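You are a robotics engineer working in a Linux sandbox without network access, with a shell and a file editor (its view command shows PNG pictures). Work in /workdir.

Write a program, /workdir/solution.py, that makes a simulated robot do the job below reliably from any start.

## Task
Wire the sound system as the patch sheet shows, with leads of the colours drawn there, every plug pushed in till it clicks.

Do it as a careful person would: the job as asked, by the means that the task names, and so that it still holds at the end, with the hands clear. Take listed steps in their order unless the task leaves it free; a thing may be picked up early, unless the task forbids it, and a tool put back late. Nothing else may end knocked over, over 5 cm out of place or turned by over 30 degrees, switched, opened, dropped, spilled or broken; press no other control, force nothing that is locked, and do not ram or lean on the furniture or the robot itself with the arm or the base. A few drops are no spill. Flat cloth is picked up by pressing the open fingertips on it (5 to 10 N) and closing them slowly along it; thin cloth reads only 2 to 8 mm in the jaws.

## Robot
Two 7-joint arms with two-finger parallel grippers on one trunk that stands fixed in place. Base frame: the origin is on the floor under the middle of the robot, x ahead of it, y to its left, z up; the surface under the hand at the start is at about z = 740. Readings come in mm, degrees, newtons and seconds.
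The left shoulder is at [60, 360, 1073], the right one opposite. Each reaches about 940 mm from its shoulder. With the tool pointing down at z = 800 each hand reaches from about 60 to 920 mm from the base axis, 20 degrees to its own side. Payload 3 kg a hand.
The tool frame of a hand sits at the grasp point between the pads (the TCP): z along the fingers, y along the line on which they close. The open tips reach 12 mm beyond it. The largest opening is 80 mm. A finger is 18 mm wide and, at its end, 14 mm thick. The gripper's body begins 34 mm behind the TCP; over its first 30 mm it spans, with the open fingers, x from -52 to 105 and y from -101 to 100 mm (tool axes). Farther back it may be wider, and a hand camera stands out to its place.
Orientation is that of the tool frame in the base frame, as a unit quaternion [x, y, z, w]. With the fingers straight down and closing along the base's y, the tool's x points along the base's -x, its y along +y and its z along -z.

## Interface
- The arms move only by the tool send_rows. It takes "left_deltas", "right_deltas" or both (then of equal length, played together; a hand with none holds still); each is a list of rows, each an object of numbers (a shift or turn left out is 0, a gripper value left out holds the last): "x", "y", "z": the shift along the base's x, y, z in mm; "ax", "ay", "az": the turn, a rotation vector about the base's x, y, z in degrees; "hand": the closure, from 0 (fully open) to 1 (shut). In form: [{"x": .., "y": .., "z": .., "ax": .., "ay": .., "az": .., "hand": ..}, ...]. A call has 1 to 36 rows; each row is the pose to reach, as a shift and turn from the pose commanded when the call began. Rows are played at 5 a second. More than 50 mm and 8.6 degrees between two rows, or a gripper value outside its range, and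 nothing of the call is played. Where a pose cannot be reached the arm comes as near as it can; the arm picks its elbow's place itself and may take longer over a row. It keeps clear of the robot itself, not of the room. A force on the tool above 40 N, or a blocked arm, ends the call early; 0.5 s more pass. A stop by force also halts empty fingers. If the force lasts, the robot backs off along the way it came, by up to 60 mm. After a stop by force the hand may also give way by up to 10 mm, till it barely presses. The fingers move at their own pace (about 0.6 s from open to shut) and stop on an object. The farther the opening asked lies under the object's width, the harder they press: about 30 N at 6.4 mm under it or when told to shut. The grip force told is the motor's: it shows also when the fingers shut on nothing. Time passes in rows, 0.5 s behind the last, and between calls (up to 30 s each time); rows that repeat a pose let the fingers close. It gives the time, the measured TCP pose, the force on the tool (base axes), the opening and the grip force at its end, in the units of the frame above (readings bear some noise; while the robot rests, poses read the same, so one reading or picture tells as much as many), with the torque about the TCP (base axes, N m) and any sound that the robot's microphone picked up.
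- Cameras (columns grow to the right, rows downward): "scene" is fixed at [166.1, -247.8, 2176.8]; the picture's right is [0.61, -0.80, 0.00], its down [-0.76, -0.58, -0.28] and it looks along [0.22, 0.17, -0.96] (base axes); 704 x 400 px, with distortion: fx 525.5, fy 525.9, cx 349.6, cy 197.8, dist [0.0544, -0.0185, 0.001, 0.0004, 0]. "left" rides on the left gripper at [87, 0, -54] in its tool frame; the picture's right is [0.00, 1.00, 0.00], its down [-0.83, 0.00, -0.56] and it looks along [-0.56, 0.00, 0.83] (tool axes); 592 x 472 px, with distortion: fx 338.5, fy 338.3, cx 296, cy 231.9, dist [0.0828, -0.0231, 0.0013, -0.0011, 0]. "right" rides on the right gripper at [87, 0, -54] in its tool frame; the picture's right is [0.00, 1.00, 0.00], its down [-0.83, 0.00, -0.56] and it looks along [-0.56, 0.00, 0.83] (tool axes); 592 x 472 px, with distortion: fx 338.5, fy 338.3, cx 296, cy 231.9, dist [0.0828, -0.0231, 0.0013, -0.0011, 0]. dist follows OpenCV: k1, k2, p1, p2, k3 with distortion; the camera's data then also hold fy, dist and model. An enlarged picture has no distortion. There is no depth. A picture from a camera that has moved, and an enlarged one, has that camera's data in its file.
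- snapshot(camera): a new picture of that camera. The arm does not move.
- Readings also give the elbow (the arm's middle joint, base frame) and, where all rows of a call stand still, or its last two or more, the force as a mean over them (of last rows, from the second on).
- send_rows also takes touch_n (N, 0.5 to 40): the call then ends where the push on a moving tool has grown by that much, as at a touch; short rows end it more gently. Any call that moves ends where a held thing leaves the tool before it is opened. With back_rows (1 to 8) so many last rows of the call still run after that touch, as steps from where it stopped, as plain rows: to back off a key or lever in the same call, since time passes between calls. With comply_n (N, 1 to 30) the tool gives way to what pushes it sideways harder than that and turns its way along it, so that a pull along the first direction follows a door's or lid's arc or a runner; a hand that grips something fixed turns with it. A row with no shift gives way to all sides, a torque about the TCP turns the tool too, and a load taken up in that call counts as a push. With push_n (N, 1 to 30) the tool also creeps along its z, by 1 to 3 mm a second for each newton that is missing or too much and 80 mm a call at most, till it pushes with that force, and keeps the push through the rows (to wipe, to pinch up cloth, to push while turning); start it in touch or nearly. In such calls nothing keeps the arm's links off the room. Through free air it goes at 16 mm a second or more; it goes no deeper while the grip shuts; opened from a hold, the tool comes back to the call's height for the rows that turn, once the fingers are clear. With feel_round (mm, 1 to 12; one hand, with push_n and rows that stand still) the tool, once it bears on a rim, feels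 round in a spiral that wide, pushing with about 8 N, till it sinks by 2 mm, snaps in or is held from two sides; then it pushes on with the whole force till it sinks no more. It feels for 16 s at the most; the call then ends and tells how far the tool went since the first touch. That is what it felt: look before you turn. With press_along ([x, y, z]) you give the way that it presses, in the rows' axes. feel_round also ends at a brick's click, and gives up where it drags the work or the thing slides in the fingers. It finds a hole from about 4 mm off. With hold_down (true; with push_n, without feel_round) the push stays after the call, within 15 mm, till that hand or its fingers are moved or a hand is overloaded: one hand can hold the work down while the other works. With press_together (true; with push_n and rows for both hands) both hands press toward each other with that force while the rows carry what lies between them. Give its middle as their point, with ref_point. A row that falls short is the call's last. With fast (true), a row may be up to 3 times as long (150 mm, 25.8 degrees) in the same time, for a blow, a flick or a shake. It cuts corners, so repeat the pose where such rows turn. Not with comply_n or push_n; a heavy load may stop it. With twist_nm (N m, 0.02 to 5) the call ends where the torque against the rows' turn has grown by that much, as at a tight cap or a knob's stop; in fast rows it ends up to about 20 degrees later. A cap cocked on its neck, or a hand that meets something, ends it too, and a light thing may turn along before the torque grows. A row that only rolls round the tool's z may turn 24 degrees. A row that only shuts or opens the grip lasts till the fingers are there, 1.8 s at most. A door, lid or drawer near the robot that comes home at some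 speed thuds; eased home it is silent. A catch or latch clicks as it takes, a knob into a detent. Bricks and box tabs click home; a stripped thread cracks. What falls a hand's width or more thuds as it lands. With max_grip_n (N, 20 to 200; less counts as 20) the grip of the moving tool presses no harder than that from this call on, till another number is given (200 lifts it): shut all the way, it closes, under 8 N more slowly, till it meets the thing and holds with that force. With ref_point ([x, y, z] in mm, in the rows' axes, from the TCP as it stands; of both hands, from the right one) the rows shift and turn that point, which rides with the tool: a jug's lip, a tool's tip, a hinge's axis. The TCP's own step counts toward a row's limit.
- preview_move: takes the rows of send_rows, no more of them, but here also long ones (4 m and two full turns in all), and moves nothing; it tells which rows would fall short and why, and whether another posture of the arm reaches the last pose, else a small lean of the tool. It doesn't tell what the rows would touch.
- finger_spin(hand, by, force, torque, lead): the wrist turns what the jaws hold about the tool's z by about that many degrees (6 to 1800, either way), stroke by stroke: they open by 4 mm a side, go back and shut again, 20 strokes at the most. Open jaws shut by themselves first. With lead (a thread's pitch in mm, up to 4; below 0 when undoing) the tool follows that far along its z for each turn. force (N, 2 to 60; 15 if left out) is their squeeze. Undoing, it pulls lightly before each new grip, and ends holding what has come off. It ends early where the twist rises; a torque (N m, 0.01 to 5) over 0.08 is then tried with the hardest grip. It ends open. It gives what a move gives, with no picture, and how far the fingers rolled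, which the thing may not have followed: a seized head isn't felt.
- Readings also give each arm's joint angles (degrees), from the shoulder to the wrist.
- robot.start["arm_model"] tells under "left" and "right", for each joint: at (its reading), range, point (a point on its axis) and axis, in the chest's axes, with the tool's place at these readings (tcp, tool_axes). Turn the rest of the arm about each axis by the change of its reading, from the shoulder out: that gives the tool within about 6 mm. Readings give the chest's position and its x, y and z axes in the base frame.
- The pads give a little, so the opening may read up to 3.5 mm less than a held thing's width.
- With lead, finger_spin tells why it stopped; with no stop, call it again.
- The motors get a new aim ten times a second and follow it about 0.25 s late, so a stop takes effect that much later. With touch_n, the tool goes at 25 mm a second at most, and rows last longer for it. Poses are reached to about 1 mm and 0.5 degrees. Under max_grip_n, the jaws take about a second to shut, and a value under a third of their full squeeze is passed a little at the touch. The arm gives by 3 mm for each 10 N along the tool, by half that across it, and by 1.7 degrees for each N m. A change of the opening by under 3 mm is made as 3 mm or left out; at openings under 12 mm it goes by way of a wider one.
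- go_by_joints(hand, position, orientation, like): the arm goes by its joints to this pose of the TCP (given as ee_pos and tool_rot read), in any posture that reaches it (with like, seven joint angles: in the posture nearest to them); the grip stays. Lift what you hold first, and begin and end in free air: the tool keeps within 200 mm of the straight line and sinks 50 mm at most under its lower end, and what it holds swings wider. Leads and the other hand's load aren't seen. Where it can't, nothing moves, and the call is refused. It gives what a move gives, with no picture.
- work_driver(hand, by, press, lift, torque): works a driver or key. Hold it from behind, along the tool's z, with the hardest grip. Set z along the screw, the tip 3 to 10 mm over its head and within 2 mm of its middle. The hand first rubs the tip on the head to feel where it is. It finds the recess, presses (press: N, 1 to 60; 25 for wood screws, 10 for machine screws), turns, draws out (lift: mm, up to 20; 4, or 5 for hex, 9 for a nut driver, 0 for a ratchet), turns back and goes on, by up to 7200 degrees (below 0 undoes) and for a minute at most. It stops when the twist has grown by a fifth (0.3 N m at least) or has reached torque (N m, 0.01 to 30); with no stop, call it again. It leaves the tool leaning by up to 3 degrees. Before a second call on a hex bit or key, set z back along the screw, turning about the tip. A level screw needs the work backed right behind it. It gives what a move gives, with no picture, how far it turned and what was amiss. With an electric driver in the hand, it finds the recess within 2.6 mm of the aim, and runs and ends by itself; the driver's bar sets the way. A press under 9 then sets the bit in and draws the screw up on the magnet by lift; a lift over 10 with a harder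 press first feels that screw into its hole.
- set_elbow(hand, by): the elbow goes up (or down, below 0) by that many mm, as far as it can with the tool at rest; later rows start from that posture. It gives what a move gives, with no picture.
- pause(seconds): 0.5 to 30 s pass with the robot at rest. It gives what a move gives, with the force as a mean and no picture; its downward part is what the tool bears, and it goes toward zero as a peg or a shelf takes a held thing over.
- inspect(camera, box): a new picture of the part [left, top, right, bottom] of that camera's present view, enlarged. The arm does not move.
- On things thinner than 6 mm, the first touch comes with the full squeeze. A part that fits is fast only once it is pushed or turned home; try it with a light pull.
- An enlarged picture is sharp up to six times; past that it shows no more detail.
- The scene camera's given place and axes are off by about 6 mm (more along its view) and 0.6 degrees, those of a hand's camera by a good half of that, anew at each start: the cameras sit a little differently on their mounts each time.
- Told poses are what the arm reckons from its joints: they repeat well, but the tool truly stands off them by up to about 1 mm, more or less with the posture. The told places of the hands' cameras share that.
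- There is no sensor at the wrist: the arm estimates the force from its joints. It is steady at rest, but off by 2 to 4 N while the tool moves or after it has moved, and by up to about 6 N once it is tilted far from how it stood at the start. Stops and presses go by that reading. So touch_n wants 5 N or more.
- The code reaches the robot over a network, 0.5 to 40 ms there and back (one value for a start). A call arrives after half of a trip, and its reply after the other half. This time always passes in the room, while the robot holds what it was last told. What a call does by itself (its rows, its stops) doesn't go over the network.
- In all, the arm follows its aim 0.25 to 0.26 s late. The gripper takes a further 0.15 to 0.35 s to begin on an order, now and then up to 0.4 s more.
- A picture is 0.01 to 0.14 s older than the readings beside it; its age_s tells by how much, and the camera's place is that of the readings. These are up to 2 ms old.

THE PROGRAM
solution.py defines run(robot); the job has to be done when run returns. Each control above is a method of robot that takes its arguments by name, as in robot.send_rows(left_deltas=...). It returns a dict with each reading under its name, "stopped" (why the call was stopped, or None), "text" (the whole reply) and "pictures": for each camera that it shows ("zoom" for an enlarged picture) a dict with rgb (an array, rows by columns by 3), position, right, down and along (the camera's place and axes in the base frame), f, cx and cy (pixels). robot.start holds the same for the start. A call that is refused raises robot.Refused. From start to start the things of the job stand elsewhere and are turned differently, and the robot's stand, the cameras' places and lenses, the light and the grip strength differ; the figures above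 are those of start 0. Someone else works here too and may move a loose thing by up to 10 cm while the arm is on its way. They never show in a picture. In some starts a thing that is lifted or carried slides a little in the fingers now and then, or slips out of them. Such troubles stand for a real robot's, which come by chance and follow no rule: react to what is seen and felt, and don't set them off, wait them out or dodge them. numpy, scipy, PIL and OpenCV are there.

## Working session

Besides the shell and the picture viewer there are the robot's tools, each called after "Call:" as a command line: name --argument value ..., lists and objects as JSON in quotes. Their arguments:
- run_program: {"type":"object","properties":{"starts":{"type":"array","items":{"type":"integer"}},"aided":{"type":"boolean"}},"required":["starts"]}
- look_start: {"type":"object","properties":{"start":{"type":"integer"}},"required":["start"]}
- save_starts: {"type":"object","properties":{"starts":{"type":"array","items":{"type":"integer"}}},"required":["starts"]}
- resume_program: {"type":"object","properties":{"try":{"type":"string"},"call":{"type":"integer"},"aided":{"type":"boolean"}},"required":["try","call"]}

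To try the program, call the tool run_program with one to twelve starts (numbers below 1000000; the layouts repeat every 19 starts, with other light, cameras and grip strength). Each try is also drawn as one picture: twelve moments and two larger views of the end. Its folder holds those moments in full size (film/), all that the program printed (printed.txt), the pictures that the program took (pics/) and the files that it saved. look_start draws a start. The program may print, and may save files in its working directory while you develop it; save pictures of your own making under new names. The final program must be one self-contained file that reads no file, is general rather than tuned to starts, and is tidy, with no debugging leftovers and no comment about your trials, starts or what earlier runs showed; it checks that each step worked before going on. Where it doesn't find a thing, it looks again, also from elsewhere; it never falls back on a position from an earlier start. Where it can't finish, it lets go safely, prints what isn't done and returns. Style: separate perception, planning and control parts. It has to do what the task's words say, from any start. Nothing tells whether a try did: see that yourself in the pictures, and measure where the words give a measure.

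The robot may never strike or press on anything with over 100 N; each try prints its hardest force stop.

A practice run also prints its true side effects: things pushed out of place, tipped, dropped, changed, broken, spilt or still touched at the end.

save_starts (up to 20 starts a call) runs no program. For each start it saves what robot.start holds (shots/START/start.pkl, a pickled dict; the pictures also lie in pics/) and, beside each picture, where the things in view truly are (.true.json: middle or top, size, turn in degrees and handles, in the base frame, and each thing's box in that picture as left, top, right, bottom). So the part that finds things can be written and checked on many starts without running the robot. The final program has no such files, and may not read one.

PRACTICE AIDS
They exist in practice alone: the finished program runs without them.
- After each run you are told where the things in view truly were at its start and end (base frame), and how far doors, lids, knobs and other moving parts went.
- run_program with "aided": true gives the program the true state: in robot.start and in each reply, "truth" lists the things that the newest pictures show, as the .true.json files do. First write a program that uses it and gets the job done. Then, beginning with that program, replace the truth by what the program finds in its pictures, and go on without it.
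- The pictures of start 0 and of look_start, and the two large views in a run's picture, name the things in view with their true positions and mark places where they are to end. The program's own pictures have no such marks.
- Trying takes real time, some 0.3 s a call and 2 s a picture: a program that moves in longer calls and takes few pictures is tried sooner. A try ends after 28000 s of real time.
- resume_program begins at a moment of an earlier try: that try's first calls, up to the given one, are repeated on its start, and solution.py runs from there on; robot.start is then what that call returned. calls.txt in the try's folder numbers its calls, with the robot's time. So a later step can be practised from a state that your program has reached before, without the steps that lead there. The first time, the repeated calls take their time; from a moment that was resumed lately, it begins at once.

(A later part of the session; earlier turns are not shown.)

```bash
cd /workdir && cat src/e_plan.py
```

```text
# ----------------------------------------------------------------------------------------------
# Planning
# ----------------------------------------------------------------------------------------------

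BARREL_GRIP_Z = TABLE_Z + 14.5
CORD_GRIP_Z = TABLE_Z + 13.6
CORD_OPENING = 14.0
FINGER_THICKNESS = 14.0
STEERING_LENGTH = 100.0       # a cord held this near its boot still carries the plug


@dataclass
class Grasp:
    """Where the hand takes hold; along is that place on the plug.

    Under raised cords the shut fingers come down at a gate, a shift from there, and slide in at
    the height hover, which pushes the cords aside.
    """
    position: np.ndarray
    yaw: float
    tilt: float
    opening: float
    along: float = 0.0
    hover: float = 0.0
    gate: np.ndarray = field(default_factory=lambda: np.zeros(3))

    def pose(self):
        return Pose(self.position, tool_rotation(self.yaw, self.tilt))


class Reach:
    """Which poses the arms reach with ease."""

    def __init__(self, start):
        chest, axes = np.array(start["chest position"]), np.array(start["chest axes"])
        self.shoulders = {hand: chest + np.array(start["arm_model"][hand]["point"][1]) @ axes for hand in HANDS}

    def strain(self, hand, *poses):
        """0 in the middle of the arm's range and 1 at its end, for the worst of the poses."""
        strains = []
        for pose in poses:
            axis = pose.rotation.apply(UP)
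            arm = pose.position - 207.0 * axis - self.shoulders[hand]
            stretch = np.linalg.norm(arm - 88.0 * unit(arm - (arm @ axis) * axis))
            twist = wrap(yaw_of(-pose.rotation.apply([1.0, 0, 0])) - yaw_of(arm) - 20.0)
            strains += [abs(stretch - 465.0) / 235.0, abs(twist) / 125.0]
        return max(strains)

    def best_hand(self, *poses):
        return min(HANDS, key=lambda hand: self.strain(hand, *poses))

    def reaches(self, *poses):
        return self.strain(self.best_hand(*poses), *poses) < 1.0


def hand_underside(opening):
    """Points on the lower faces of the gripper's body, its camera and its fingers, in the tool frame."""
    inner = opening / 2
    faces = [(-30, 30, 0, 50, -34), (-22, 22, 50, 102, -34), (-52, -25, 0, 16, -44), (70, 105, 0, 22, -43),
             (-9, 9, inner, inner + FINGER_THICKNESS, 12), (-11, 11, inner, inner + 26, -15)]
    points = np.concatenate([np.insert(grid(np.linspace(x0, x1, 7), np.r_[np.arange(y0, y1, 5.0), y1]), 2, z, axis=1)
                             for x0, x1, y0, y1, z in faces])
    return np.r_[points, points * [1, -1, 1]]


def meets_units(pose, opening, units, plugged):
    """Whether the hand, come down from above, would meet a unit or a plug that is in."""
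    points = pose.to_base(hand_underside(opening))
    for number, box in enumerate(units):
        left, before, height = box.front().left(points), box.front().before(points), points[:, 2] - box.middle[2]
        if np.any((before < 4) & (np.abs(left) < box.half_width() + 4) & (points[:, 2] < TABLE_Z + UNIT_HEIGHT + 3)):
            return True
        for index in (index for owner, index in plugged if owner == number):
            aside = np.abs(left - box.front().left(box.socket(index)))
            for length, half_width, top in ((35.5, 10, 9), (46, 6, 3), (62, 5, -8)):
                if np.any((before < length) & (aside < half_width) & (height < top)):
                    return True
    return False


class Surroundings:
    """One plug, its cord and what else may be in the way of the fingers there."""

    def __init__(self, relief, lead, row, units, plugged):
        self.row, self.units, self.plugged = row, units, plugged
        self.table, self.plug, self.path = relief.lying(), lead.plugs[0], resampled(lead.path, 4.0)[:60]
        plugs = [plug for colour in range(len(self.table.tints)) for plug in self.table.find_plugs(colour)]
        same = [plug for plug in plugs if plug.colour == self.plug.colour
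                and np.linalg.norm(plug.position - self.plug.position) < 14]
        self.lies_flat = bool(same)
        if same:
            self.plug = same[0]
            self.path = self.table.follow_cord(self.plug, [], 240.0)[1]
        bare = grid(np.r_[BOOT_END_AT:-BARREL_HALF, BARREL_HALF:TIP_AT], np.arange(-3.0, 3.1))
        self.points = np.concatenate([relief.others(self.plug, self.path)] + [
            plug.point(*bare.T) - TABLE_Z * UP for plug in plugs if plug is not self.plug])

    def _areas(self, grasp, among, box, shifts=np.zeros((1, 2))):
        """The area of these points in a box (back, ahead, half width) round the grasp, for each shift of it."""
        along, across = local(self.points[among], grasp.position, grasp.yaw)
        near = np.hypot(along, across) < np.abs(box).sum() + np.linalg.norm(shifts, axis=1).max()
        along, across = along[near] - shifts[:, :1], across[near] - shifts[:, 1:]
        return ((along > box[0]) & (along < box[1]) & (np.abs(across) < box[2])).sum(1) * self.table.step ** 2

    def _under_fingers(self, grasp, among):
        return self._areas(grasp, among, (-12, 13, grasp.opening / 2 + FINGER_THICKNESS + 2.5))[0]

    def _find_gate(self, grasp, hover, length):
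        """Gives the grasp a way in and out if it needs one; length is how far the load sticks out ahead.

        Returns the area of what is still in the way.
        """
        height = self.points[:, 2]
        stuck = (height < hover + 3) | (self.row.before(self.points) < 60)
        everything, load = np.full(len(height), True), (0, length, 9)
        blocked = self._under_fingers(grasp, stuck)
        pushed = self._under_fingers(grasp, ~stuck) + self._areas(grasp, everything, load)[0]
        if pushed < 5:
            return blocked
        shifts = grid(np.arange(-96.0, 31.0, 6.0), np.arange(-60.0, 61.0, 6.0))
        raised = height > hover - 6
        covering = everything if self._areas(grasp, ~raised, load)[0] > 5 else raised
        left = self._areas(grasp, raised, (-14, 15, 18), shifts) + self._areas(grasp, covering, (0, length + 3, 11), shifts)
        for k in np.argsort(left + 0.3 * np.linalg.norm(shifts, axis=1))[:25]:
            gate = shifts[k, 0] * heading(grasp.yaw) + shifts[k, 1] * heading(grasp.yaw + 90)
            if (self.row.before(grasp.position + gate + length * heading(grasp.yaw)) > 12
                    and not meets_units(grasp.pose().shifted(gate + 4 * UP), 16.0, self.units, self.plugged)):
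                grasp.gate, grasp.hover = gate, hover
                return blocked + left[k]
        return blocked + pushed

    def barrel_grasp(self, reaches):
        """The best grasp of the barrel and the area of what is in its way, or (None, inf)."""
        options, height = [], self.points[:, 2]
        for along, tilt, skew, opening in itertools.product((-2, -5, -8, 2), (12, 16), (0, -6, 6, -12, 12), (28, 23)):
            grasp = Grasp(np.r_[self.plug.point(along)[:2], BARREL_GRIP_Z], self.plug.yaw + skew, tilt, opening, along)
            if self.lies_flat and opening > 20 + 0.45 * abs(skew) and reaches(grasp):
                area = self._under_fingers(grasp, height < 21) + 0.02 * self._under_fingers(grasp, height >= 21)
                options.append((area + abs(along + 2) / 3 + (tilt - 12) / 2 + abs(skew) / 3 + (28 - opening) / 3, grasp))
        for _, grasp in sorted(options, key=lambda option: option[0]):
            if not meets_units(grasp.pose(), grasp.opening, self.units, self.plugged):
                return grasp, self._find_gate(grasp, 18.0, TIP_AT - grasp.along + 2)
        return None, np.inf

    def cord_grasps(self, reach):
        """The grasps of the cord with nothing else lying under the fingers, as (length from the boot, grasp)."""
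        for k in range(3, len(self.path) - 4):
            yaw = yaw_of(self.path[k - 3] - self.path[k + 3])
            spot = self.table.centred(self.plug.colour, self.path[k], yaw)
            for facing in (0, 180) if spot is not None else ():
                grasp = Grasp(np.r_[spot, CORD_GRIP_Z], wrap(yaw + facing), 4.0, CORD_OPENING)
                if (reach.reaches(grasp.pose()) and self._under_fingers(grasp, self.points[:, 2] < 14) < 6
                        and not meets_units(grasp.pose(), grasp.opening, self.units, self.plugged)):
                    yield 4.0 * k, grasp

    def fetch_plan(self, reach, anchor, rng):
        """A grasp of the cord and the place to take it to, so that the plug comes to lie free. None if there is none.

        anchor is where the cord's other end is fixed, if it is.
        """
        raised = self.points[:, 2] >= 14
        grasps = sorted(self.cord_grasps(reach), key=lambda item: (
            item[0] + 0.2 * abs(wrap(item[1].yaw - self.row.yaw)) + 0.2 * self._under_fingers(item[1], raised)
            + rng.uniform(0, 12)))
        obstacles = cKDTree(np.r_[np.c_[self.points[:, :2], 16.0 * raised], [[-1e4, 0, 0]]])
        for length, grasp in grasps[:12]:
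            if self._find_gate(grasp, 11.0, 0.0) > 6:
                continue
            options = []
            for back, left, turn in itertools.product(range(-120, 91, 30), range(-100, 101, 20), range(-75, 76, 15)):
                position = grasp.position + left * heading(self.row.yaw + 90) - back * heading(self.row.yaw)
                goal = Grasp(position, grasp.yaw + turn, grasp.tilt, grasp.opening)
                slack = anchor is None or np.linalg.norm(position - anchor) < CORD_LENGTH - length - 50
                if slack and np.hypot(back, left) + abs(turn) > 25:
                    options.append((self._fetch_cost(grasp, goal, length, obstacles) + rng.uniform(0, 2), goal))
            for _, goal in sorted(options, key=lambda option: option[0])[:60]:
                if reach.reaches(grasp.pose(), goal.pose()) and not meets_units(goal.pose(), 20.0, self.units, self.plugged):
                    return grasp, goal
        return None

    def _fetch_cost(self, grasp, goal, length, obstacles):
        """How badly the plug and its cord would lie after the move, and how much the fingers would sweep along."""
        row = self.row
        points = np.r_[self.plug.point(np.linspace(TIP_AT, -BARREL_HALF, 5))[:, :2], self.path[:int(length / 4):3]]
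        along, across = local(points, grasp.position, grasp.yaw)
        moved = goal.position[:2] + np.outer(along, heading(goal.yaw)[:2]) + np.outer(across, heading(goal.yaw + 90)[:2])
        if length > STEERING_LENGTH:
            drawn = (goal.position - grasp.position) @ unit(np.r_[points[-1] - points[0], 0])
            trailing = points - drawn * heading(self.plug.yaw)[:2]
            share = np.linspace(0.15, 0.8, len(points))[:, None]
            moved = share * moved + (1 - share) * trailing
        way = np.linspace(grasp.position[:2], goal.position[:2], 6)[1:]
        room, swept = (obstacles.query(np.c_[places, np.zeros(len(places))])[0] for places in (moved, way))
        skew = abs(wrap(yaw_of(moved[0] - moved[4]) - row.yaw))
        return (np.maximum(0, [24, 28, 42, 46, 42] - room[:5]).sum() + 0.3 * np.maximum(0, 30 - room[5:]).mean()
                + 0.8 * np.maximum(0, 26 - swept).sum() + 0.5 * max(0, skew - 25) + 0.02 * abs(goal.yaw - grasp.yaw)
                + 2.0 * max(0, 45 - row.before(moved[0])) + 1.0 * max(0, row.before(moved[3]) - 210)
                + 3.0 * max(0, row.before(goal.position) - 320) + 0.04 * np.linalg.norm(goal.position - grasp.position))


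def first_plugs(leads, links, places, plugged, row):
    """By which plug and in which socket a lead may be begun, so that few plugs end up under a cord.

    Gives pairs of a lead, with that plug first, and the socket; the best come first.
    """
    def shade(plug, label):
        return max(0.0, 1 - abs(row.left(plug.position) - row.left(places[label])) / 45)

    loose = [plug for lead in leads for plug in lead.plugs]
    options = {}
    for lead, link, first in itertools.product(leads, links, (0, 1)):
        lead = lead if turning(lead.path) > 0 else lead.reversed()
        lead, (near, far) = (lead.reversed(), link.ends[::-1]) if first else (lead, link.ends)
        plug, partner = lead.plugs
        cost = 2 * shade(partner, near) + sum(shade(partner, label) for label in plugged)
        cost += sum(shade(other, label) for other in loose if other not in lead.plugs for label in link.ends)
        cost += 0.5 * max((shade(plug, label) for label in plugged), default=0.0) + 9.0 * (plug.score == 0)
        cost += (np.linalg.norm(plug.position - places[near]) + np.linalg.norm(partner.position - places[far])) / 400
        if plug not in options or cost < options[plug][0]:
            options[plug] = cost, lead, near
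    return [option[1:] for option in sorted(options.values(), key=lambda option: option[0])]
```

```bash
cd /workdir && cat src/d_leads.py
```

```text
# ----------------------------------------------------------------------------------------------
# Perception: plugs and cords on the table
# ----------------------------------------------------------------------------------------------

@dataclass(eq=False)
class Plug:
    position: np.ndarray      # the barrel's middle
    yaw: float                # toward the tip
    colour: int
    score: float = 1.0

    def point(self, along, across=0.0):
        along, across = np.asarray(along, float)[..., None], np.asarray(across, float)[..., None]
        return self.position + along * heading(self.yaw) + across * heading(self.yaw + 90)

    def overlaps(self, other):
        """Whether the two would have their barrels or their boots in one place."""
        return any(np.linalg.norm(self.point(along)[:2] - other.point(along)[:2]) < gap for along, gap in ((0, 14), (-20, 7)))


def seated_plug(box, index, colour):
    return Plug(box.socket(index) - SHOULDER_AT * heading(box.yaw), box.yaw, colour)


@dataclass(eq=False)
class TableMap:
    """What lies on the table, as layers that run from 0 to 1. Rows run along x, columns along y."""
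    corner: np.ndarray
    step: float
    tints: list               # a layer for each colour of lead
    dark: np.ndarray          # the plugs' black boots
    metal: np.ndarray         # their pins
    seen: np.ndarray
    view: View = None

    BARREL = grid(np.linspace(-13, 13, 9), np.linspace(-6, 6, 5))
    AROUND = np.r_[grid(np.linspace(-12, 12, 5), [-10.5, 10.5]), grid([-18.5, 18.5], [-7, -5, 5, 7])]
    COLLAR = grid([17.5, 21, 25, 29], [-2, 0, 2])
    PIN = grid(np.linspace(26, 46, 6), [-1.5, 0, 1.5])
    BOOT = grid([-18, -20, -22], [-1, 0, 1])
    CORD = grid([-28, -31, -34], [0])

    def __post_init__(self):
        self.coloured = np.max(self.tints, 0)

    def cells(self, points):
        return (np.asarray(points)[..., :2] - self.corner[:2]) / self.step

    def points(self, mask):
        return self.corner[:2] + self.step * np.argwhere(mask)

    def read(self, layer, points):
        cells = self.cells(points)
        return sample(layer, cells[..., 0], cells[..., 1])

    def as_seen(self, plug):
        """Where a raised plug shows in the map."""
        return Plug(self.view.at_height(plug.position, self.corner[2]), plug.yaw, plug.colour)

    def lifted(self, layer, height):
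        """A layer as it would lie if all that it shows were at this height over the table."""
        camera = self.view.position
        scale = (camera[2] - self.corner[2]) / (camera[2] - TABLE_Z - height)
        row, column = self.cells(camera) * (1 - scale)
        return cv2.warpAffine(layer, np.array([[scale, 0, column], [0, scale, row]]), layer.shape[::-1],
                              flags=cv2.INTER_LINEAR | cv2.WARP_INVERSE_MAP)

    def outline(self, balls):
        """The cells that these balls (x, y, z, radius) cover."""
        cover = np.zeros(self.seen.shape, np.uint8)
        for cell, radius in zip(self.cells(self.view.at_height(balls[:, :3], self.corner[2])), balls[:, 3]):
            cv2.circle(cover, (round(4 * cell[1]), round(4 * cell[0])), round(4 * radius / self.step), 1, -1, shift=2)
        return cover

    def centred(self, colour, point, yaw):
        """The middle of the single cord that runs by a point at this heading, or None."""
        across = np.arange(-9.0, 9.1, 0.5)
        patch = point + across[:, None, None] * heading(yaw + 90)[:2] + np.arange(-6.0, 7, 3)[:, None] * heading(yaw)[:2]
        profile = self.read(self.tints[colour], patch).mean(1)
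        if profile.max() < 0.5 or 0.5 * profile.sum() / profile.max() > 4 * CORD_RADIUS - 1.0:
            return None
        return point + (profile @ across) / profile.sum() * heading(yaw + 90)[:2]

    def plug_scores(self, colour, poses):
        """How much a plug of this colour shows at each pose (x, y, yaw); 1.8 at the most."""
        cos, sin = (f(np.radians(poses[:, 2:])) for f in (np.cos, np.sin))

        def mean(layer, spots):
            points = np.stack([poses[:, :1] + cos * spots[:, 0] - sin * spots[:, 1],
                               poses[:, 1:2] + sin * spots[:, 0] + cos * spots[:, 1]], -1)
            return self.read(layer, points).mean(1)

        own = self.tints[colour]
        barrel = 0.4 * mean(own, self.BARREL) + 0.6 * np.minimum(mean(self.coloured, self.BARREL),
                                                                 2 * mean(own, self.BARREL))
        return (barrel ** 2 - 0.4 * mean(own, self.AROUND) - 0.3 * mean(own, self.COLLAR) + 0.4 * mean(self.metal, self.PIN)
                + 0.25 * mean(self.dark, self.BOOT) - 0.1 * mean(own, self.BOOT) + 0.15 * mean(self.coloured, self.CORD))

    def find_plugs(self, colour):
        """The plugs of a colour that show in the map, the clearest first."""
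        thick = cv2.GaussianBlur(self.tints[colour], (0, 0), 4.5 / self.step)
        seeds = self.points((thick > 0.55) & (thick == ndimage.maximum_filter(thick, int(9 / self.step))))
        coarse = np.array([(along * np.cos(np.radians(yaw)), along * np.sin(np.radians(yaw)), yaw)
                           for yaw in range(0, 360, 8) for along in range(-12, 13, 2)])
        moves = np.array(list(itertools.product((0, -1, 1, -2, 2), repeat=3)))
        found = []
        for seed in seeds:
            poses = coarse + np.r_[seed, 0]
            for size in ([1.5, 1.5, 4], [0.7, 0.7, 2], [0.3, 0.3, 0.8], [0, 0, 0]):
                scores = self.plug_scores(colour, poses)
                pose = poses[np.argmax(scores)]
                poses = pose + moves * size
            found.append(Plug(np.r_[pose[:2], self.corner[2]], float(wrap(pose[2])), colour, float(scores.max())))
        plugs = []
        for plug in sorted(found, key=lambda plug: -plug.score):
            if plug.score > 1.1 and not any(plug.overlaps(other) for other in plugs):
                plugs.append(plug)
        return plugs

    def follow_cord(self, plug, others, length=520.0):
        """Follows a plug's cord, which is stiff, through its crossings.

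        Gives for each of the other plugs that it may lead to a list of (cost, path), and the best open path.
        """
        stride, turns = 4.0, np.radians(np.arange(-20.0, 20.1, 2.5))
        own = cv2.GaussianBlur(self.tints[plug.colour], (0, 0), 1.2 / self.step)
        ridge = np.minimum(own / 0.8, 1.0)
        hidden = np.maximum(self.coloured - self.tints[plug.colour], ~self.seen).astype(np.float32)
        price = (3.0 * (1 - ridge) ** 2 * (1 - 0.85 * cv2.dilate(hidden, np.ones((5, 5))))).astype(np.float32)
        angle = np.radians(plug.yaw + 180 + np.array([-8.0, 0.0, 8.0]).repeat(3))
        place = plug.point(np.full(9, BOOT_END_AT), np.tile([-1.5, 0, 1.5], 3))[:, :2]
        cost, bend = np.zeros(9), np.zeros(9)
        places, parents, arrivals = [place], [], {other: [] for other in others}

        def path_to(level, index):
            path = []
            for k in range(level, -1, -1):
                path.append(places[k][index])
                index = parents[k - 1][index] if k else 0
            return np.array(path[::-1])

        open_end = 3, 0
        for level in range(1, int(length / stride)):
            parent = np.repeat(np.arange(len(cost)), len(turns))
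            turn = np.tile(turns, len(cost))
            angle = angle[parent] + turn
            step = stride * np.c_[np.cos(angle), np.sin(angle)]
            place = place[parent] + step
            met = self.read(price, np.stack([place, place - step / 2], 1)).mean(1)
            cost = cost[parent] + met + 6.0 * turn ** 2 + 10.0 * (turn - bend[parent]) ** 2
            bend = 0.6 * bend[parent] + 0.4 * turn
            order = np.argsort(cost)
            order = order[cost[order] < cost[order[0]] + 14]
            keys = np.round(np.c_[place[order] / 1.5, angle[order] / 0.07]).astype(np.int64) @ [1 << 40, 1 << 20, 1]
            keep = order[np.sort(np.unique(keys, return_index=True)[1])[:900]]
            place, angle, cost, bend = place[keep], angle[keep], cost[keep], bend[keep]
            places.append(place)
            parents.append(parent[keep])
            if self.read(ridge, place[:1])[0] > 0.5 and cost[0] < 6 + 0.3 * level and level * stride < CORD_LENGTH + 50:
                open_end = level, 0
            for other in others:
                miss = np.linalg.norm(place - other.point(BOOT_END_AT - 2)[:2], axis=1)
                skew = np.abs(wrap(np.degrees(angle) - other.yaw))
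                total = np.where((miss < 5) & (skew < 35), cost + (miss / 4) ** 2 + (skew / 20) ** 2, np.inf)
                if np.isfinite(total.min()):
                    arrivals[other].append((float(total.min()), path_to(level, int(np.argmin(total)))))
        return arrivals, path_to(*open_end)


def map_table(view, hues, units, middle, size, step):
    """A picture laid flat on the level plane through middle and split into layers; these units are left out."""
    corner = middle - np.r_[size, 0.0] / 2
    shape = tuple(int(length / step) for length in size)
    image, seen = view.flatten(corner, [step, 0, 0], [0, step, 0], shape)
    cover = np.zeros(shape, np.uint8)
    for box in units:
        half = box.half_width() + 3
        corners = [box.front().point(left, before, up)
                   for left in (-half, half) for before in (1.0, -400.0) for up in (0.0, UNIT_HEIGHT)]
        cells = (view.at_height(corners, corner[2]) - corner)[:, 1::-1] / step
        cv2.fillConvexPoly(cover, cv2.convexHull(cells.astype(np.int32)), 1)
    seen &= cover == 0
    hue, saturation, value = hsv(cv2.GaussianBlur(balanced(image, seen), (0, 0), 0.7 / step))
    tints = []
    for tint in hues:
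        near = np.clip((32 - np.abs(wrap(hue - tint))) / 12, 0, 1) * np.clip((value - 0.12) / 0.1, 0, 1) * seen
        full = max(np.percentile(np.r_[saturation[(near > 0.9) & (saturation > 0.3)], 0.5], 70), 0.45)
        tints.append((near * np.clip((saturation / full - 0.4) / 0.35, 0, 1)).astype(np.float32))
    plain = ((1 - np.max(tints, 0)) * seen).astype(np.float32)
    around = cv2.morphologyEx(value, cv2.MORPH_CLOSE, cv2.getStructuringElement(cv2.MORPH_ELLIPSE, (int(13 / step),) * 2))
    darker = (1 - value / (around + 1e-3)) * (around > 0.4)
    dark, metal = (np.clip((darker - least) / span, 0, 1) * plain for least, span in ((0.3, 0.25), (0.04, 0.16)))
    table = TableMap(corner, step, tints, dark, metal, seen, view)
    table.image = balanced(image, seen)  #D
    return table


def standing_out(view, hues, box, index, colour):
    """How far the plug in a socket stands out from home, seen from above. None if no plug shows there."""
    home = seated_plug(box, index, colour)
    table = map_table(view, hues, [], home.point(-40), (150, 150), 0.5)
    shifts = grid(np.arange(-8.0, 26.1, 0.5), np.arange(-4.0, 4.1))
    scores = table.plug_scores(colour, np.c_[home.point(*(shifts * [-1, 1]).T)[:, :2], np.full(len(shifts), box.yaw)])
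    print('   seat', index, shifts[np.argmax(scores)], scores.max().round(2))  #D
    return float(np.median(shifts[scores > scores.max() - 0.01, 0])) if scores.max() > 0.7 else None


class Relief:
    """Maps of one part of the table from three sides, joined to tell how high things are."""
    HEIGHTS = np.arange(-10.0, 59.0, 2.0)

    def __init__(self, tables):
        self.tables = tables
        self.bare = [np.clip(table.seen - table.coloured - table.dark, 0, 1) for table in tables]

    def _most(self, layers, height):
        """What at least two of the maps show at one place of this height."""
        a, b, c = (table.lifted(layer, height) for table, layer in zip(self.tables, layers))
        return np.maximum(np.minimum(a, b), np.minimum(np.maximum(a, b), c))

    def _filled(self, layers, height):
        """The same, where the third doesn't see the bare table either."""
        bare = np.max([table.lifted(layer, height) for table, layer in zip(self.tables, self.bare)], 0)
        return np.minimum(self._most(layers, height), 1 - bare)

    def lying(self):
        """The map of what lies on the table itself."""
        tints = [np.max([self._filled(layers, height) for height in (0.0, 2.5, 5.0, 7.5)], 0)
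                 for layers in zip(*(table.tints for table in self.tables))]
        dark, metal, seen = (self._most(layers, BARREL_RADIUS) for layers in zip(
            *((table.dark, table.metal, table.seen.astype(np.float32)) for table in self.tables)))
        return TableMap(self.tables[0].corner, self.tables[0].step, tints, dark, metal, seen > 0.5)

    def others(self, plug, path):
        """The cords and barrels but for this plug and its cord, as (x, y, height over the table)."""
        cord = resampled(path, 2.0)
        balls = [np.c_[cord, np.tile([TABLE_Z + height, CORD_RADIUS + 2.5], (len(cord), 1))] for height in (2.5, 7.0)]
        barrel = plug.point(*grid(np.arange(-14.0, 14.1, 2.0), [-5.0, 0.0, 5.0]).T)[:, :2]
        balls += [np.c_[barrel, np.tile([TABLE_Z + height, 5.0], (len(barrel), 1))] for height in (3.0, 8.0, 13.0)]
        filled = False
        for colour, layers in enumerate(zip(*(table.tints for table in self.tables))):
            if colour == plug.colour:
                layers = [layer * (1 - table.outline(np.concatenate(balls))) for table, layer in zip(self.tables, layers)]
            filled = filled | np.stack([self._filled(layers, height) > 0.5 for height in self.HEIGHTS], -1)
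        edges = np.diff(filled.astype(np.int8), prepend=0, append=0)
        bottom, top = np.argwhere(edges > 0), np.argwhere(edges < 0)
        heights = (self.HEIGHTS[bottom[:, 2]] + self.HEIGHTS[top[:, 2] - 1]) / 2
        points = np.c_[self.tables[0].corner[:2] + self.tables[0].step * bottom[:, :2], heights]
        return points[(heights > -4) & (heights < SOCKET_HEIGHT + 6)]


@dataclass(eq=False)
class Lead:
    """Two plugs and the cord from the first to the second."""
    plugs: tuple
    path: np.ndarray
    cost: float

    def reversed(self):
        return Lead(self.plugs[::-1], self.path[::-1], self.cost)


def trace_leads(table, anchors, loose):
    """The likeliest cord between every two of the plugs, and from each of them to a plug that doesn't show."""
    leads, ends = {}, anchors + loose
    for end in ends:
        arrivals, path = table.follow_cord(end, [other for other in ends if other is not end])
        yaw = yaw_of(path[-1] - path[-3])
        unseen = Plug(np.r_[path[-1], end.position[2]] - BOOT_END_AT * heading(yaw), yaw, end.colour, 0.0)
        leads[frozenset([end])] = Lead((end, unseen), path, 25.0)
        for other, routes in arrivals.items():
            stretch, spread = (1.02, 22.0) if end in anchors or other in anchors else (1.0, 10.0)
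            for cost, path in routes:
                cost += 4.0 * np.log1p(((path_length(path) - stretch * CORD_LENGTH) / spread) ** 2)
                key = frozenset((end, other))
                if key not in leads or cost < leads[key].cost:
                    leads[key] = Lead((end, other), path, cost)
    for first, second in itertools.combinations(ends, 2):
        key = frozenset((first, second))
        if key not in leads or leads[key].cost > 30.0:
            parts = leads[frozenset([first])].path, leads[frozenset([second])].path[::-1]
            leads[key] = Lead((first, second), np.concatenate(parts), 30.0)
    return leads


def pairings(ends, leads, count):
    """Every way to make count leads of the plugs; a plug may be left over as a false one."""
    if count == 0:
        yield []
    elif ends:
        yield from pairings(ends[1:], leads, count)
        for other in ends:
            for rest in pairings([end for end in ends[1:] if end is not other], leads, count - 1):
                yield [leads[frozenset((ends[0], other))]] + rest


def sort_out(table, anchors, loose, count, before):
    """Which plugs belong together. anchors are seated ends, before the plugs of the last look.

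    Gives how certain the answer is, and the leads.
    """
    def price(leads):
        plugs = [plug for lead in leads for plug in lead.plugs]
        total = sum(lead.cost + 12.0 * max(1.4 - plug.score, 0) * (plug in loose) for lead in leads for plug in lead.plugs) / 2
        untouched = [plug for lead in leads if anchors and not set(anchors) & set(lead.plugs) for plug in lead.plugs]
        return (total + 20.0 * sum(plug.score - 1.1 for plug in loose if plug not in plugs)
                + sum(min([np.linalg.norm(plug.position - old.position) / 20 for old in before] + [1.5]) for plug in untouched))

    options = [leads for leads in pairings(anchors + loose, trace_leads(table, anchors, loose), count)
               if sum(bool(set(anchors) & set(lead.plugs)) for lead in leads) == len(anchors)]
    options.sort(key=price)
    if not options:
        return -np.inf, []
    margin = min([price(other) - price(options[0]) for other in options[1:2]] + [20.0])
    return margin - 30.0 * sum(plug.score == 0 for lead in options[0] for plug in lead.plugs), options[0]
```

```bash
cd /workdir && cat src/dbg.py && cat rp.py && cat build.py && ls runs | tail -20 && ls runs/* | head -60
```

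```text
import builtins, pickle, time
_LOG = open('log.txt', 'w') if __name__ != 'lib' else None
def print(*a, **k):
    if _LOG is None: return builtins.print(*a, **k)
    builtins.print(*a, **k, file=_LOG); _LOG.flush()
    if a and isinstance(a[0], str) and a[0].startswith(('Not done', 'All leads', 'SUMMARY')): builtins.print(*a, **k)
np.set_printoptions(precision=2, suppress=True, linewidth=200)


class DBG:
    n = 0
    t0 = time.time()
    @staticmethod
    def move(arms, parts, options):
        st = arms.reading
        for h, part in parts.items():
            e = np.array(st[h + '_ee_pos']) - part[-1].position
            r = (Rotation.from_quat(st[h + '_tool_rot']) * part[-1].rotation.inv()).as_rotvec(degrees=True)
            ex = [l for l in st['text'].split('\n') if not l.startswith(('left', 'right', 'chest', 't:'))]
            print(f"   t{st['t']} {h[0]} n{len(part)} {part[-1].position.round(1)} e{e.round(1)} r{r.round(1)} F{st[h+'_force']} w{st[h+'_gripper_width']} j{np.round(st[h+'_joint angles']).astype(int).tolist()}", {k: v for k, v in options.items() if k != 'press_along'} or '', [x[:100] for x in ex] or '')
    @staticmethod
    def save(name, obj):
        DBG.n += 1
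        pickle.dump(obj, open(f'd{DBG.n:03d}_{name}.pkl', 'wb'))
        return DBG.n
    @staticmethod
    def state(job, view):
        return dict(picture=view.picture, mount=job.arms.mount[job.working], mounts=job.arms.mount, hand=job.working, plugged=dict(job.plugged), hues=job.sheet.hues,
                    units=[(u.middle, u.yaw, u.count, u.pitch) for u in job.units], row=(job.row.origin, job.row.yaw), t=job.arms.reading['t'],
                    truth=getattr(job.arms, 'truth', None), last_seen={c: [(p.position, p.yaw) for p in l] for c, l in job.last_seen.items()})
    @staticmethod
    def scan(job, view, colour, begun, ends, leads, certainty):
        ix = lambda p: ends.index(p) if p in ends else -1
        n = DBG.save('scan', dict(DBG.state(job, view), colour=colour, begun=begun, ends=[(p.position, p.yaw, p.score) for p in ends],
                              leads=[([ix(p) for p in l.plugs], l.path, l.cost) for l in leads]))
        print('SCAN', n, colour, begun, [(*p.position[:2].round().astype(int).tolist(), round(p.yaw), round(p.score, 2)) for p in ends],
              '->', [([ix(p) for p in l.plugs], round(float(l.cost), 1), round(path_length(l.path))) for l in leads], round(certainty, 1))
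    @staticmethod
    def close(job, views, lead):
        p = lead.plugs[0]
        n = DBG.save('close', dict(DBG.state(job, views[-1]), pictures=[v.picture for v in views], colour=p.colour, plug=(p.position, p.yaw, p.score), path=lead.path))
        T = [t for t in (job.arms.truth or []) if t['name'] == 'jack plug']
        print('CLOSE', n, [(t['centre'], t.get('yaw'), t.get('tilt')) for t in T if np.linalg.norm(t['centre'] - p.point(12)) < 25])
    @staticmethod
    def held(job, hand, grasp, label):
        view = job.arms.look(hand)
        pose = job.arms.pose(hand)
        n = DBG.save('held', dict(DBG.state(job, view), label=label, grasp=(grasp.position, grasp.yaw, grasp.tilt, grasp.opening, grasp.along), pose=(pose.position, pose.rotation.as_quat())))
        T = [t for t in (job.arms.truth or []) if t['name'] == 'jack plug']
        if T:
            u = job.units[label[0]]
            want = pose.position + (12 - grasp.along) * heading(u.yaw) - (grasp.position[2] - TABLE_Z - 8) * UP
            t = min(T, key=lambda t: np.linalg.norm(t['centre'] - want))
            print('HELD', n, (t['centre'] - want).round(1), {k: v for k, v in t.items() if k not in ('centre', 'name', 'box')})
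    @staticmethod
    def end(job):
        for left in (120, -200):
            view = job.look_from(viewing_pose(job.row.point(left, 100), job.row.yaw, -20, 380))
            DBG.save('end', DBG.state(job, view))
    @staticmethod
    def finish():
        L = open('log.txt').read()
        print('SUMMARY', {k: L.count(k) for k in ('STEP', 'SCAN', 'FETCH', 'MISSED', 'PUSH', 'snap', 'RESEAT')}, 'real', round(time.time() - DBG.t0))
import pickle,glob,sys
from viz import *
np.set_printoptions(precision=2,suppress=True,linewidth=200)
class S: pass
def get(run,n):
    if isinstance(n,int): n=glob.glob(f'/workdir/runs/{run}/d{n:03d}_*.pkl')[0]
    d=pickle.load(open(n,'rb')); s=S(); s.__dict__.update(d); s.kind=n.split('_')[-1][:-4]; s.f=n
    s.units=[Unit(*u) for u in d['units']]; s.row=Row(*d['row']); s.view=View(d['picture'],d['mount'])
    if 'pictures' in d: s.views=[View(p,d['mount']) for p in d['pictures']]
    return s
def table_of(s):
    return map_table(s.view,s.hues,s.units,s.row.point(s.row.left(s.view.position),220,LYING_HEIGHT),(480,800),1.0)
def near_of(s):
    p=Plug(s.plug[0],s.plug[1],s.colour,s.plug[2])
    s.relief=Relief([map_table(v,s.hues,s.units,p.point(-55),(400,400),1.0) for v in s.views])
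    return Surroundings(s.relief,Lead((p,p),s.path,0),s.row,s.units,s.plugged)
def draw_near(s,near,scale=1.6,text=None):
    tm=s.relief.tables[-1]; boxes=[]
    g,area=near.barrel_grasp(lambda g:True)
    if g:
        w=g.opening/2+14; P=Plug(g.position,g.yaw,0); boxes.append(P.point([-9,11,11,-9],[-w,-w,w,w]))
        if g.hover: boxes.append(Plug(g.position+g.gate,g.yaw,0).point([-9,11,11,50,11,11,-9],[-14,-14,0,0,0,14,14]))
    im=draw(tm,[near.plug],[near.path],scale,boxes=boxes,text=f'{text} a{area:.0f}',heights=near.points)
    return im
def show(run,n,scale=1.0):
    s=get(run,n)
    if s.kind in('held','seat','lift'): 
        im=np.ascontiguousarray(s.view.rgb[::-1,::-1]); cv2.putText(im,f'{run} {n}',(3,14),0,.45,(255,255,0),1); return im
    if s.kind=='close': return draw_near(s,near_of(s),text=f'{run} {n}')
    tm=table_of(s); P=[p for c in range(3) for p in tm.find_plugs(c)]
    return draw(tm,P,[l[1] for l in s.leads] if s.kind=='scan' else [],scale*0.8,text=f'{run} {n}')
if __name__=='__main__':
    ims=[];run=None
    for a in sys.argv[1:]:
        if '_' in a: run=a
        else: ims.append(show(run,int(a)))
    sheet_of(ims,3 if len(ims)>4 else 2)
import sys,glob,re
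final='final' in sys.argv
extra=[a for a in sys.argv[1:] if a.endswith('.py')]
files=sorted(glob.glob('/workdir/src/[a-z]_*.py'))
txt=''.join(open(f).read() for f in files)
if final:
    txt=''.join(l for l in txt.splitlines(True) if not l.rstrip().endswith('#D'))
else:
    txt+='\n\n'+open('/workdir/src/dbg.py').read()+''.join(open(f).read() for f in extra)
out='/workdir/lib.py' if 'lib' in sys.argv else '/workdir/solution.py'
open(out,'w').write(txt.rstrip()+'\n')
002_start1
003_start0
004_start0
005_start0
006_start1
006_start14
006_start18
006_start5
007_start0
008_start0
008_start5
009_start0
010_start0
010_start1
010_start14
010_start5
runs/002_start1:
pics

runs/003_start0:
calls.txt
film
film.png
pics
printed.txt
solution.py

runs/004_start0:
calls.txt
film
film.png
pics
printed.txt
solution.py

runs/005_start0:
calls.txt
film
film.png
pics
printed.txt
solution.py

runs/006_start1:
calls.txt
film
film.png
pics
printed.txt
solution.py

runs/006_start14:
calls.txt
d001_survey.pkl
film
film.png
pics
printed.txt
solution.py

runs/006_start18:
calls.txt
d001_survey.pkl
film
film.png
pics
printed.txt
solution.py

runs/006_start5:
calls.txt
d001_survey.pkl
film
film.png
pics
printed.txt
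```

```bash
cd /workdir && cat src/b_row.py src/c_sheet.py; nproc; free -g
```

```text
# ----------------------------------------------------------------------------------------------
# Perception: the units and their sockets
# ----------------------------------------------------------------------------------------------

def find_row(views):
    """The row of units, from the blue one as seen from above and before it."""
    corner, step, shape = np.array([420.0, -500.0, TABLE_Z]), 2.0, (300, 550)
    foot = []
    for view in views:
        image, seen = view.flatten(corner, [step, 0, 0], [0, step, 0], shape)
        image = balanced(image, seen & (np.arange(shape[0]) < 110)[:, None])
        blue = ndimage.binary_opening(blue_mask(image) & seen, np.ones((3, 3)))
        pale = image.min(-1) > 0.35
        for column in range(shape[1]):
            rows = np.flatnonzero(blue[:, column])
            if len(rows) > 12 and rows[0] > 14 and pale[rows[0] - 14:rows[0] - 6, column].mean() > 0.7:
                foot.append(corner[:2] + step * np.array([rows[0], column]))
    if len(foot) < 60:
        return None
    foot = np.array(foot)
    best_score, edge = 0.0, None
    for yaw in np.arange(-25.0, 25.1, 0.5):
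        depth = foot @ heading(yaw)[:2]
        for level in np.unique(np.round(depth / 2)) * 2:
            score = np.maximum(0, 1 - ((depth - level) / 5) ** 2)
            if score.sum() > best_score:
                best_score, edge = score.sum(), foot[score > 0]
    yaw = -np.degrees(np.arctan(np.polyfit(edge[:, 1], edge[:, 0], 1)[0]))
    row = Row(np.r_[edge.mean(0), TABLE_Z], yaw)
    low, high = np.percentile(row.left(edge), [1, 99])
    return Row(row.point((low + high) / 2), yaw) if 200 < high - low < 400 else None


def ring_response(image, step, blur=0.45):
    """How much each cell of a flattened front looks like the middle of a socket, from -1 to 1."""
    half = int(8.4 / step)
    radius = step * np.hypot(*np.mgrid[-half - 6:half + 7, -half - 6:half + 7])
    pattern = np.select([radius < 3.7, radius < 4.4, radius < 7.35, radius < 8.6], [0.15, 0.8, 0.0, 1.0], 0.5)
    pattern = cv2.GaussianBlur(pattern.astype(np.float32), (0, 0), blur / step)[6:-6, 6:-6]
    weight = (radius[6:-6, 6:-6] < 8.3).astype(np.float32)
    weight /= weight.sum()
    pattern = pattern - (pattern * weight).sum()
    grey = image.astype(np.float32).mean(-1)
    grey -= grey.mean()
    spread = cv2.filter2D(grey * grey, -1, weight) - cv2.filter2D(grey, -1, weight) ** 2
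    return cv2.filter2D(grey, -1, pattern * weight) / np.sqrt((spread + 6.0) * (pattern ** 2 * weight).sum())


def centre_ring(view, guess, yaw, reach=2.5):
    """The pixel of the socket's middle near the guess, and how well it matches."""
    step = 0.2
    half = int((reach + 9) / step)
    down, across = -step * UP, -step * heading(yaw + 90)
    image, _ = view.flatten(guess - half * (down + across), down, across, (2 * half + 1,) * 2)
    inner = int(reach / step)
    response = ring_response(image, step)[half - inner:half + inner + 1, half - inner:half + inner + 1]
    row, column = np.unravel_index(np.argmax(response[1:-1, 1:-1]), (2 * inner - 1,) * 2)
    patch = response[row:row + 3, column:column + 3]
    fine = [np.clip((a - c) / min(2 * (a - 2 * b + c), -1e-6), -1, 1) for a, b, c in (patch[:, 1], patch[1])]
    place = guess + (row + 1 - inner + fine[0]) * down + (column + 1 - inner + fine[1]) * across
    return view.project(place), float(patch[1, 1])


def find_rings(view, row, socket_z, depths=range(-20, 61, 10)):
    """The sockets in a picture, each as (pixel, place); depths are tried before the row."""
    step, found = 0.5, []
    middle = row.left(view.position)
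    for depth in depths:
        corner = row.point(middle + 400, depth, socket_z - TABLE_Z + 18)
        down, across = -step * UP, -step * heading(row.yaw + 90)
        image, seen = view.flatten(corner, down, across, (73, 1600))
        response = ring_response(image, step) * ndimage.minimum_filter(seen, 35, mode="constant")
        for r, c in np.argwhere((response > 0.5) & (response == ndimage.maximum_filter(response, 15))):
            found.append((response[r, c], view.at_height(corner + r * down + c * across, socket_z)))
    rings, tried = [], []
    for _, place in sorted(found, key=lambda item: -item[0]):
        pixel = view.project(place)
        if all(np.linalg.norm(pixel - other) > 6 for other in tried):
            tried.append(pixel)
            pixel, match = centre_ring(view, place, row.yaw)
            if match > 0.68:
                rings.append((pixel, view.on_plane([pixel], socket_z * UP, UP)[0]))
    return rings


def group_sockets(places, row, counts):
    """Sorts sightings into units with these numbers of sockets. Gives each its (unit, socket), or None."""
    left, before = row.left(places), row.before(places)
    order, clusters = np.argsort(-left), []
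    for k in order:
        home = [c for c in clusters if abs(left[c].mean() - left[k]) < 16 and abs(before[c].mean() - before[k]) < 24]
        if home:
            home[0].append(k)
        else:
            clusters.append([k])
    middles = np.array([[left[c].mean(), before[c].mean()] for c in clusters])
    chains = []
    for k in sorted(range(len(clusters)), key=lambda k: -middles[k, 0]):
        home = [c for c in chains if np.all(np.abs(middles[c[-1]] - middles[k] - [SOCKET_PITCH, 0]) < [10, 22])]
        if home:
            home[0].append(k)
        else:
            chains.append([k])
    chains = sorted(chains, key=lambda chain: -sum(len(clusters[k]) for k in chain))[:len(counts)]
    chains.sort(key=lambda chain: -middles[chain[0], 0])
    if [len(chain) for chain in chains] != list(counts):
        return None
    return {k: (u, s) for u, chain in enumerate(chains) for s, c in enumerate(chain) for k in clusters[c]}


def adjust(sightings, counts, row):
    """Fits the units' places and both cameras' mounts to the sightings (hand, view, pixel, place, label)."""
    def unpack(values):
        mounts = dict(zip(HANDS, values[:12].reshape(2, 6)))
        return mounts, [Unit(np.r_[pose[:2], TABLE_Z + SOCKET_HEIGHT], pose[2], count, values[12])
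                        for pose, count in zip(values[13:].reshape(-1, 3), counts)]

    def misfit(values):
        mounts, units = unpack(values)
        parts = [values[:12] / np.tile([3, 3, 3, 0.3, 0.3, 0.3], 2)]
        for view, (hand, pixels, labels) in by_view.items():
            view.set_mount(mounts[hand])
            parts.append((view.project([units[u].socket(s) for u, s in labels]) - pixels).ravel() / 0.6)
        return np.concatenate(parts)

    by_view = {}
    for hand, view, pixel, _, label in sightings:
        entry = by_view.setdefault(view, (hand, [], []))
        entry[1].append(pixel)
        entry[2].append(label)
    first = [np.r_[np.mean([place[:2] + (s - (count - 1) / 2) * SOCKET_PITCH * heading(row.yaw + 90)[:2]
                            for *_, place, (owner, s) in sightings if owner == u], 0), row.yaw]
             for u, count in enumerate(counts)]
    start = np.r_[np.zeros(12), SOCKET_PITCH, np.ravel(first)]
    fit = optimize.least_squares(misfit, start, loss="soft_l1")
    return (*unpack(fit.x), float(np.median(np.abs(fit.fun[12:]))))


def refit_unit(box, places, free):
    """The unit moved onto the sockets seen at these places, and which of its free sockets they are."""
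    places = np.reshape(places, (-1, 3))
    best = 0.0, box, {}
    for place, index, turn in itertools.product(places, free, np.arange(-24.0, 24.1, 1.5)):
        moved = Unit(box.middle, box.yaw + turn, box.count, box.pitch)
        moved.middle = box.middle + place - moved.socket(index)
        gaps = np.linalg.norm(places[:, None] - [moved.socket(k) for k in free], axis=2)
        matches = {k: places[np.argmin(gaps[:, n])] for n, k in enumerate(free) if gaps[:, n].min() < 2.5}
        shift = np.linalg.norm(moved.middle - box.middle)
        score = len(matches) - min(shift / 30, 0.7) - shift / 1000 - abs(turn) / 200
        if score > best[0] and shift < (115 if len(matches) == len(free) > 1 else 25):
            best = score, moved, matches
    _, moved, matches = best
    if len(matches) > 1:
        order = sorted(matches)
        lever = (order[-1] - order[0]) * box.pitch
        seen_yaw = yaw_of(matches[order[0]] - matches[order[-1]]) - 90
        if abs(seen_yaw - box.yaw) > np.degrees(0.6 / lever):
            moved.yaw = seen_yaw
    if matches:
        moved.middle = moved.middle + np.mean([place - moved.socket(k) for k, place in matches.items()], 0)
    return moved, set(matches)


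# ----------------------------------------------------------------------------------------------
# Perception: the patch sheet
# ----------------------------------------------------------------------------------------------

@dataclass
class Link:
    """One line of the sheet: its colour (an index into the hues) and its sockets as (unit, socket)."""
    colour: int
    ends: tuple


@dataclass
class Sheet:
    counts: list
    hues: list
    links: list


def upright_sheet(view):
    """The picture turned upright and balanced on the paper, and the box of the blue block drawn on it."""
    rgb = view.rgb[::-1, ::-1]
    image = balanced(rgb, rgb.max(-1) - rgb.min(-1) < 0.35 * rgb.max(-1))
    labels, _ = ndimage.label(ndimage.binary_opening(blue_mask(image), np.ones((2, 2))))
    best = None
    for rows, columns in ndimage.find_objects(labels):
        height, width = rows.stop - rows.start, columns.stop - columns.start
        below = image[rows.stop + 3:rows.stop + height, columns].min(-1)
        above = image[max(rows.start - 5, 0):max(rows.start - 2, 0), columns].min(-1)
        on_paper = below.size and above.size and np.median(below) > 0.55 and np.median(above) > 0.55
        if on_paper and width > 50 and 1.4 < width / height < 3.5 and (best is None or width > best[2]):
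            best = columns.start, rows.start, width, height
    return image, best


def sheet_box(view):
    """The part of a picture that holds the sheet's diagram, or None."""
    _, block = upright_sheet(view)
    if block is None:
        return None
    left, top, width, height = block
    rows, columns = view.rgb.shape[:2]
    box = (columns - left - 2.5 * width, rows - top - 3.4 * height,
           columns - left + 0.85 * width, rows - top + 0.5 * height)
    return [int(v) for v in np.clip(box, 0, [columns, rows] * 2)]


def sheet_symbols(image, block):
    """The sockets drawn in the blocks, as (column, row) from left to right: dark dots in light rings."""
    _, top, width, height = block
    grey = cv2.GaussianBlur(image.mean(-1), (0, 0), width / 400)
    rows, columns = np.mgrid[top + 0.6 * height:top + 1.05 * height:0.5, 0:grey.shape[1]:0.5]
    best = np.full(rows.shape, -1.0)
    for radius in width * np.array([0.034, 0.037, 0.040]):
        steps = []
        for angle in np.radians(np.arange(-30, 211, 30)):
            ring, dot = (sample(grey, rows - r * np.sin(angle), columns + r * np.cos(angle))
                         for r in (radius, 0.62 * radius))
            steps.append((ring - dot) / (ring + 0.25))
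        best = np.maximum(best, np.sort(steps, 0)[:3].mean(0))
    peaks = (best > 0.12) & (best == ndimage.maximum_filter(best, int(width * 0.2)))
    found = np.c_[columns[peaks], rows[peaks]]
    lines = [np.polyfit(*found[list(pair)].T, 1) for pair in itertools.combinations(range(len(found)), 2)
             if np.ptp(found[list(pair), 0]) > width]
    on_line = [np.abs(np.polyval(line, found[:, 0]) - found[:, 1]) < 0.02 * width for line in lines]
    found = found[max(on_line, key=np.sum)] if lines else found[:0]
    return found[np.argsort(found[:, 0])]


def line_bottom(mask, column, row, width):
    """Follows a drawn line downward, across the lines that cross it, to where it runs level."""
    last, reach = row, int(np.ceil(0.03 * width))
    while row < min(last + 0.06 * width, mask.shape[0] - 1):
        row += 1
        middle = int(round(column))
        near = np.flatnonzero(mask[row, max(middle - reach, 0):middle + reach + 1]) + max(middle - reach, 0)
        if np.any(np.abs(near - column) < 0.6 * reach):
            last = row
            if len(near) < 1.2 * reach:
                column += np.clip(near.mean() - column, -0.4, 0.4)
    return np.array([column, last])


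def read_sheet(view):
    """The units' numbers of sockets and the coloured lines between them, or None if they don't add up."""
    image, block = upright_sheet(view)
    symbols = sheet_symbols(image, block) if block else []
    if len(symbols) < 4:
        return None
    width, height = block[2:]
    gaps = np.diff(symbols[:, 0])
    owners = np.r_[0, np.cumsum(gaps > 1.3 * np.median(gaps))]
    slope = np.polyfit(*symbols.T, 1)[0]
    hue, saturation, value = hsv(cv2.GaussianBlur(image, (0, 0), 0.7))
    inked = (saturation > 0.35) & (value > 0.25)
    hues, masks, ends = [], [], []
    for k, (column, row) in enumerate(symbols):
        below = np.s_[int(row + 0.27 * height):int(row + 0.4 * height), int(column) - 2:int(column) + 4]
        if inked[below].mean() < 0.25:
            continue
        tint = float(np.median(hue[below][inked[below]]))
        if all(abs(wrap(tint - other)) > 20 for other in hues):
            hues.append(tint)
            masks.append(inked & (np.abs(wrap(hue - tint)) < 20))
        colour = int(np.argmin(np.abs(wrap(tint - np.array(hues)))))
        bottom = line_bottom(masks[colour], column, int(row + 0.27 * height), width)
        label = int(owners[k]), int(k - np.argmax(owners == owners[k]))
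        ends.append((colour, bottom[1] - slope * bottom[0], bottom, label))
    ends.sort(key=lambda end: end[:2])
    links = []
    for first, second in zip(ends[::2], ends[1::2]):
        between = np.linspace(first[2], second[2], 30)[5:-5].astype(int)
        drawn = np.mean([masks[first[0]][r - int(0.05 * width):r + int(0.03 * width), c].any() for c, r in between])
        if first[0] != second[0] or abs(first[1] - second[1]) > 0.15 * height or drawn < 0.6:
            return None
        links.append(Link(first[0], tuple(sorted((first[3], second[3])))))
    return Sheet(np.bincount(owners).tolist(), hues, links) if links and len(ends) % 2 == 0 else None


2
               total        used        free      shared  buff/cache   available
Mem:               3           0           3           0           0           3
Swap:              0           0           0
```

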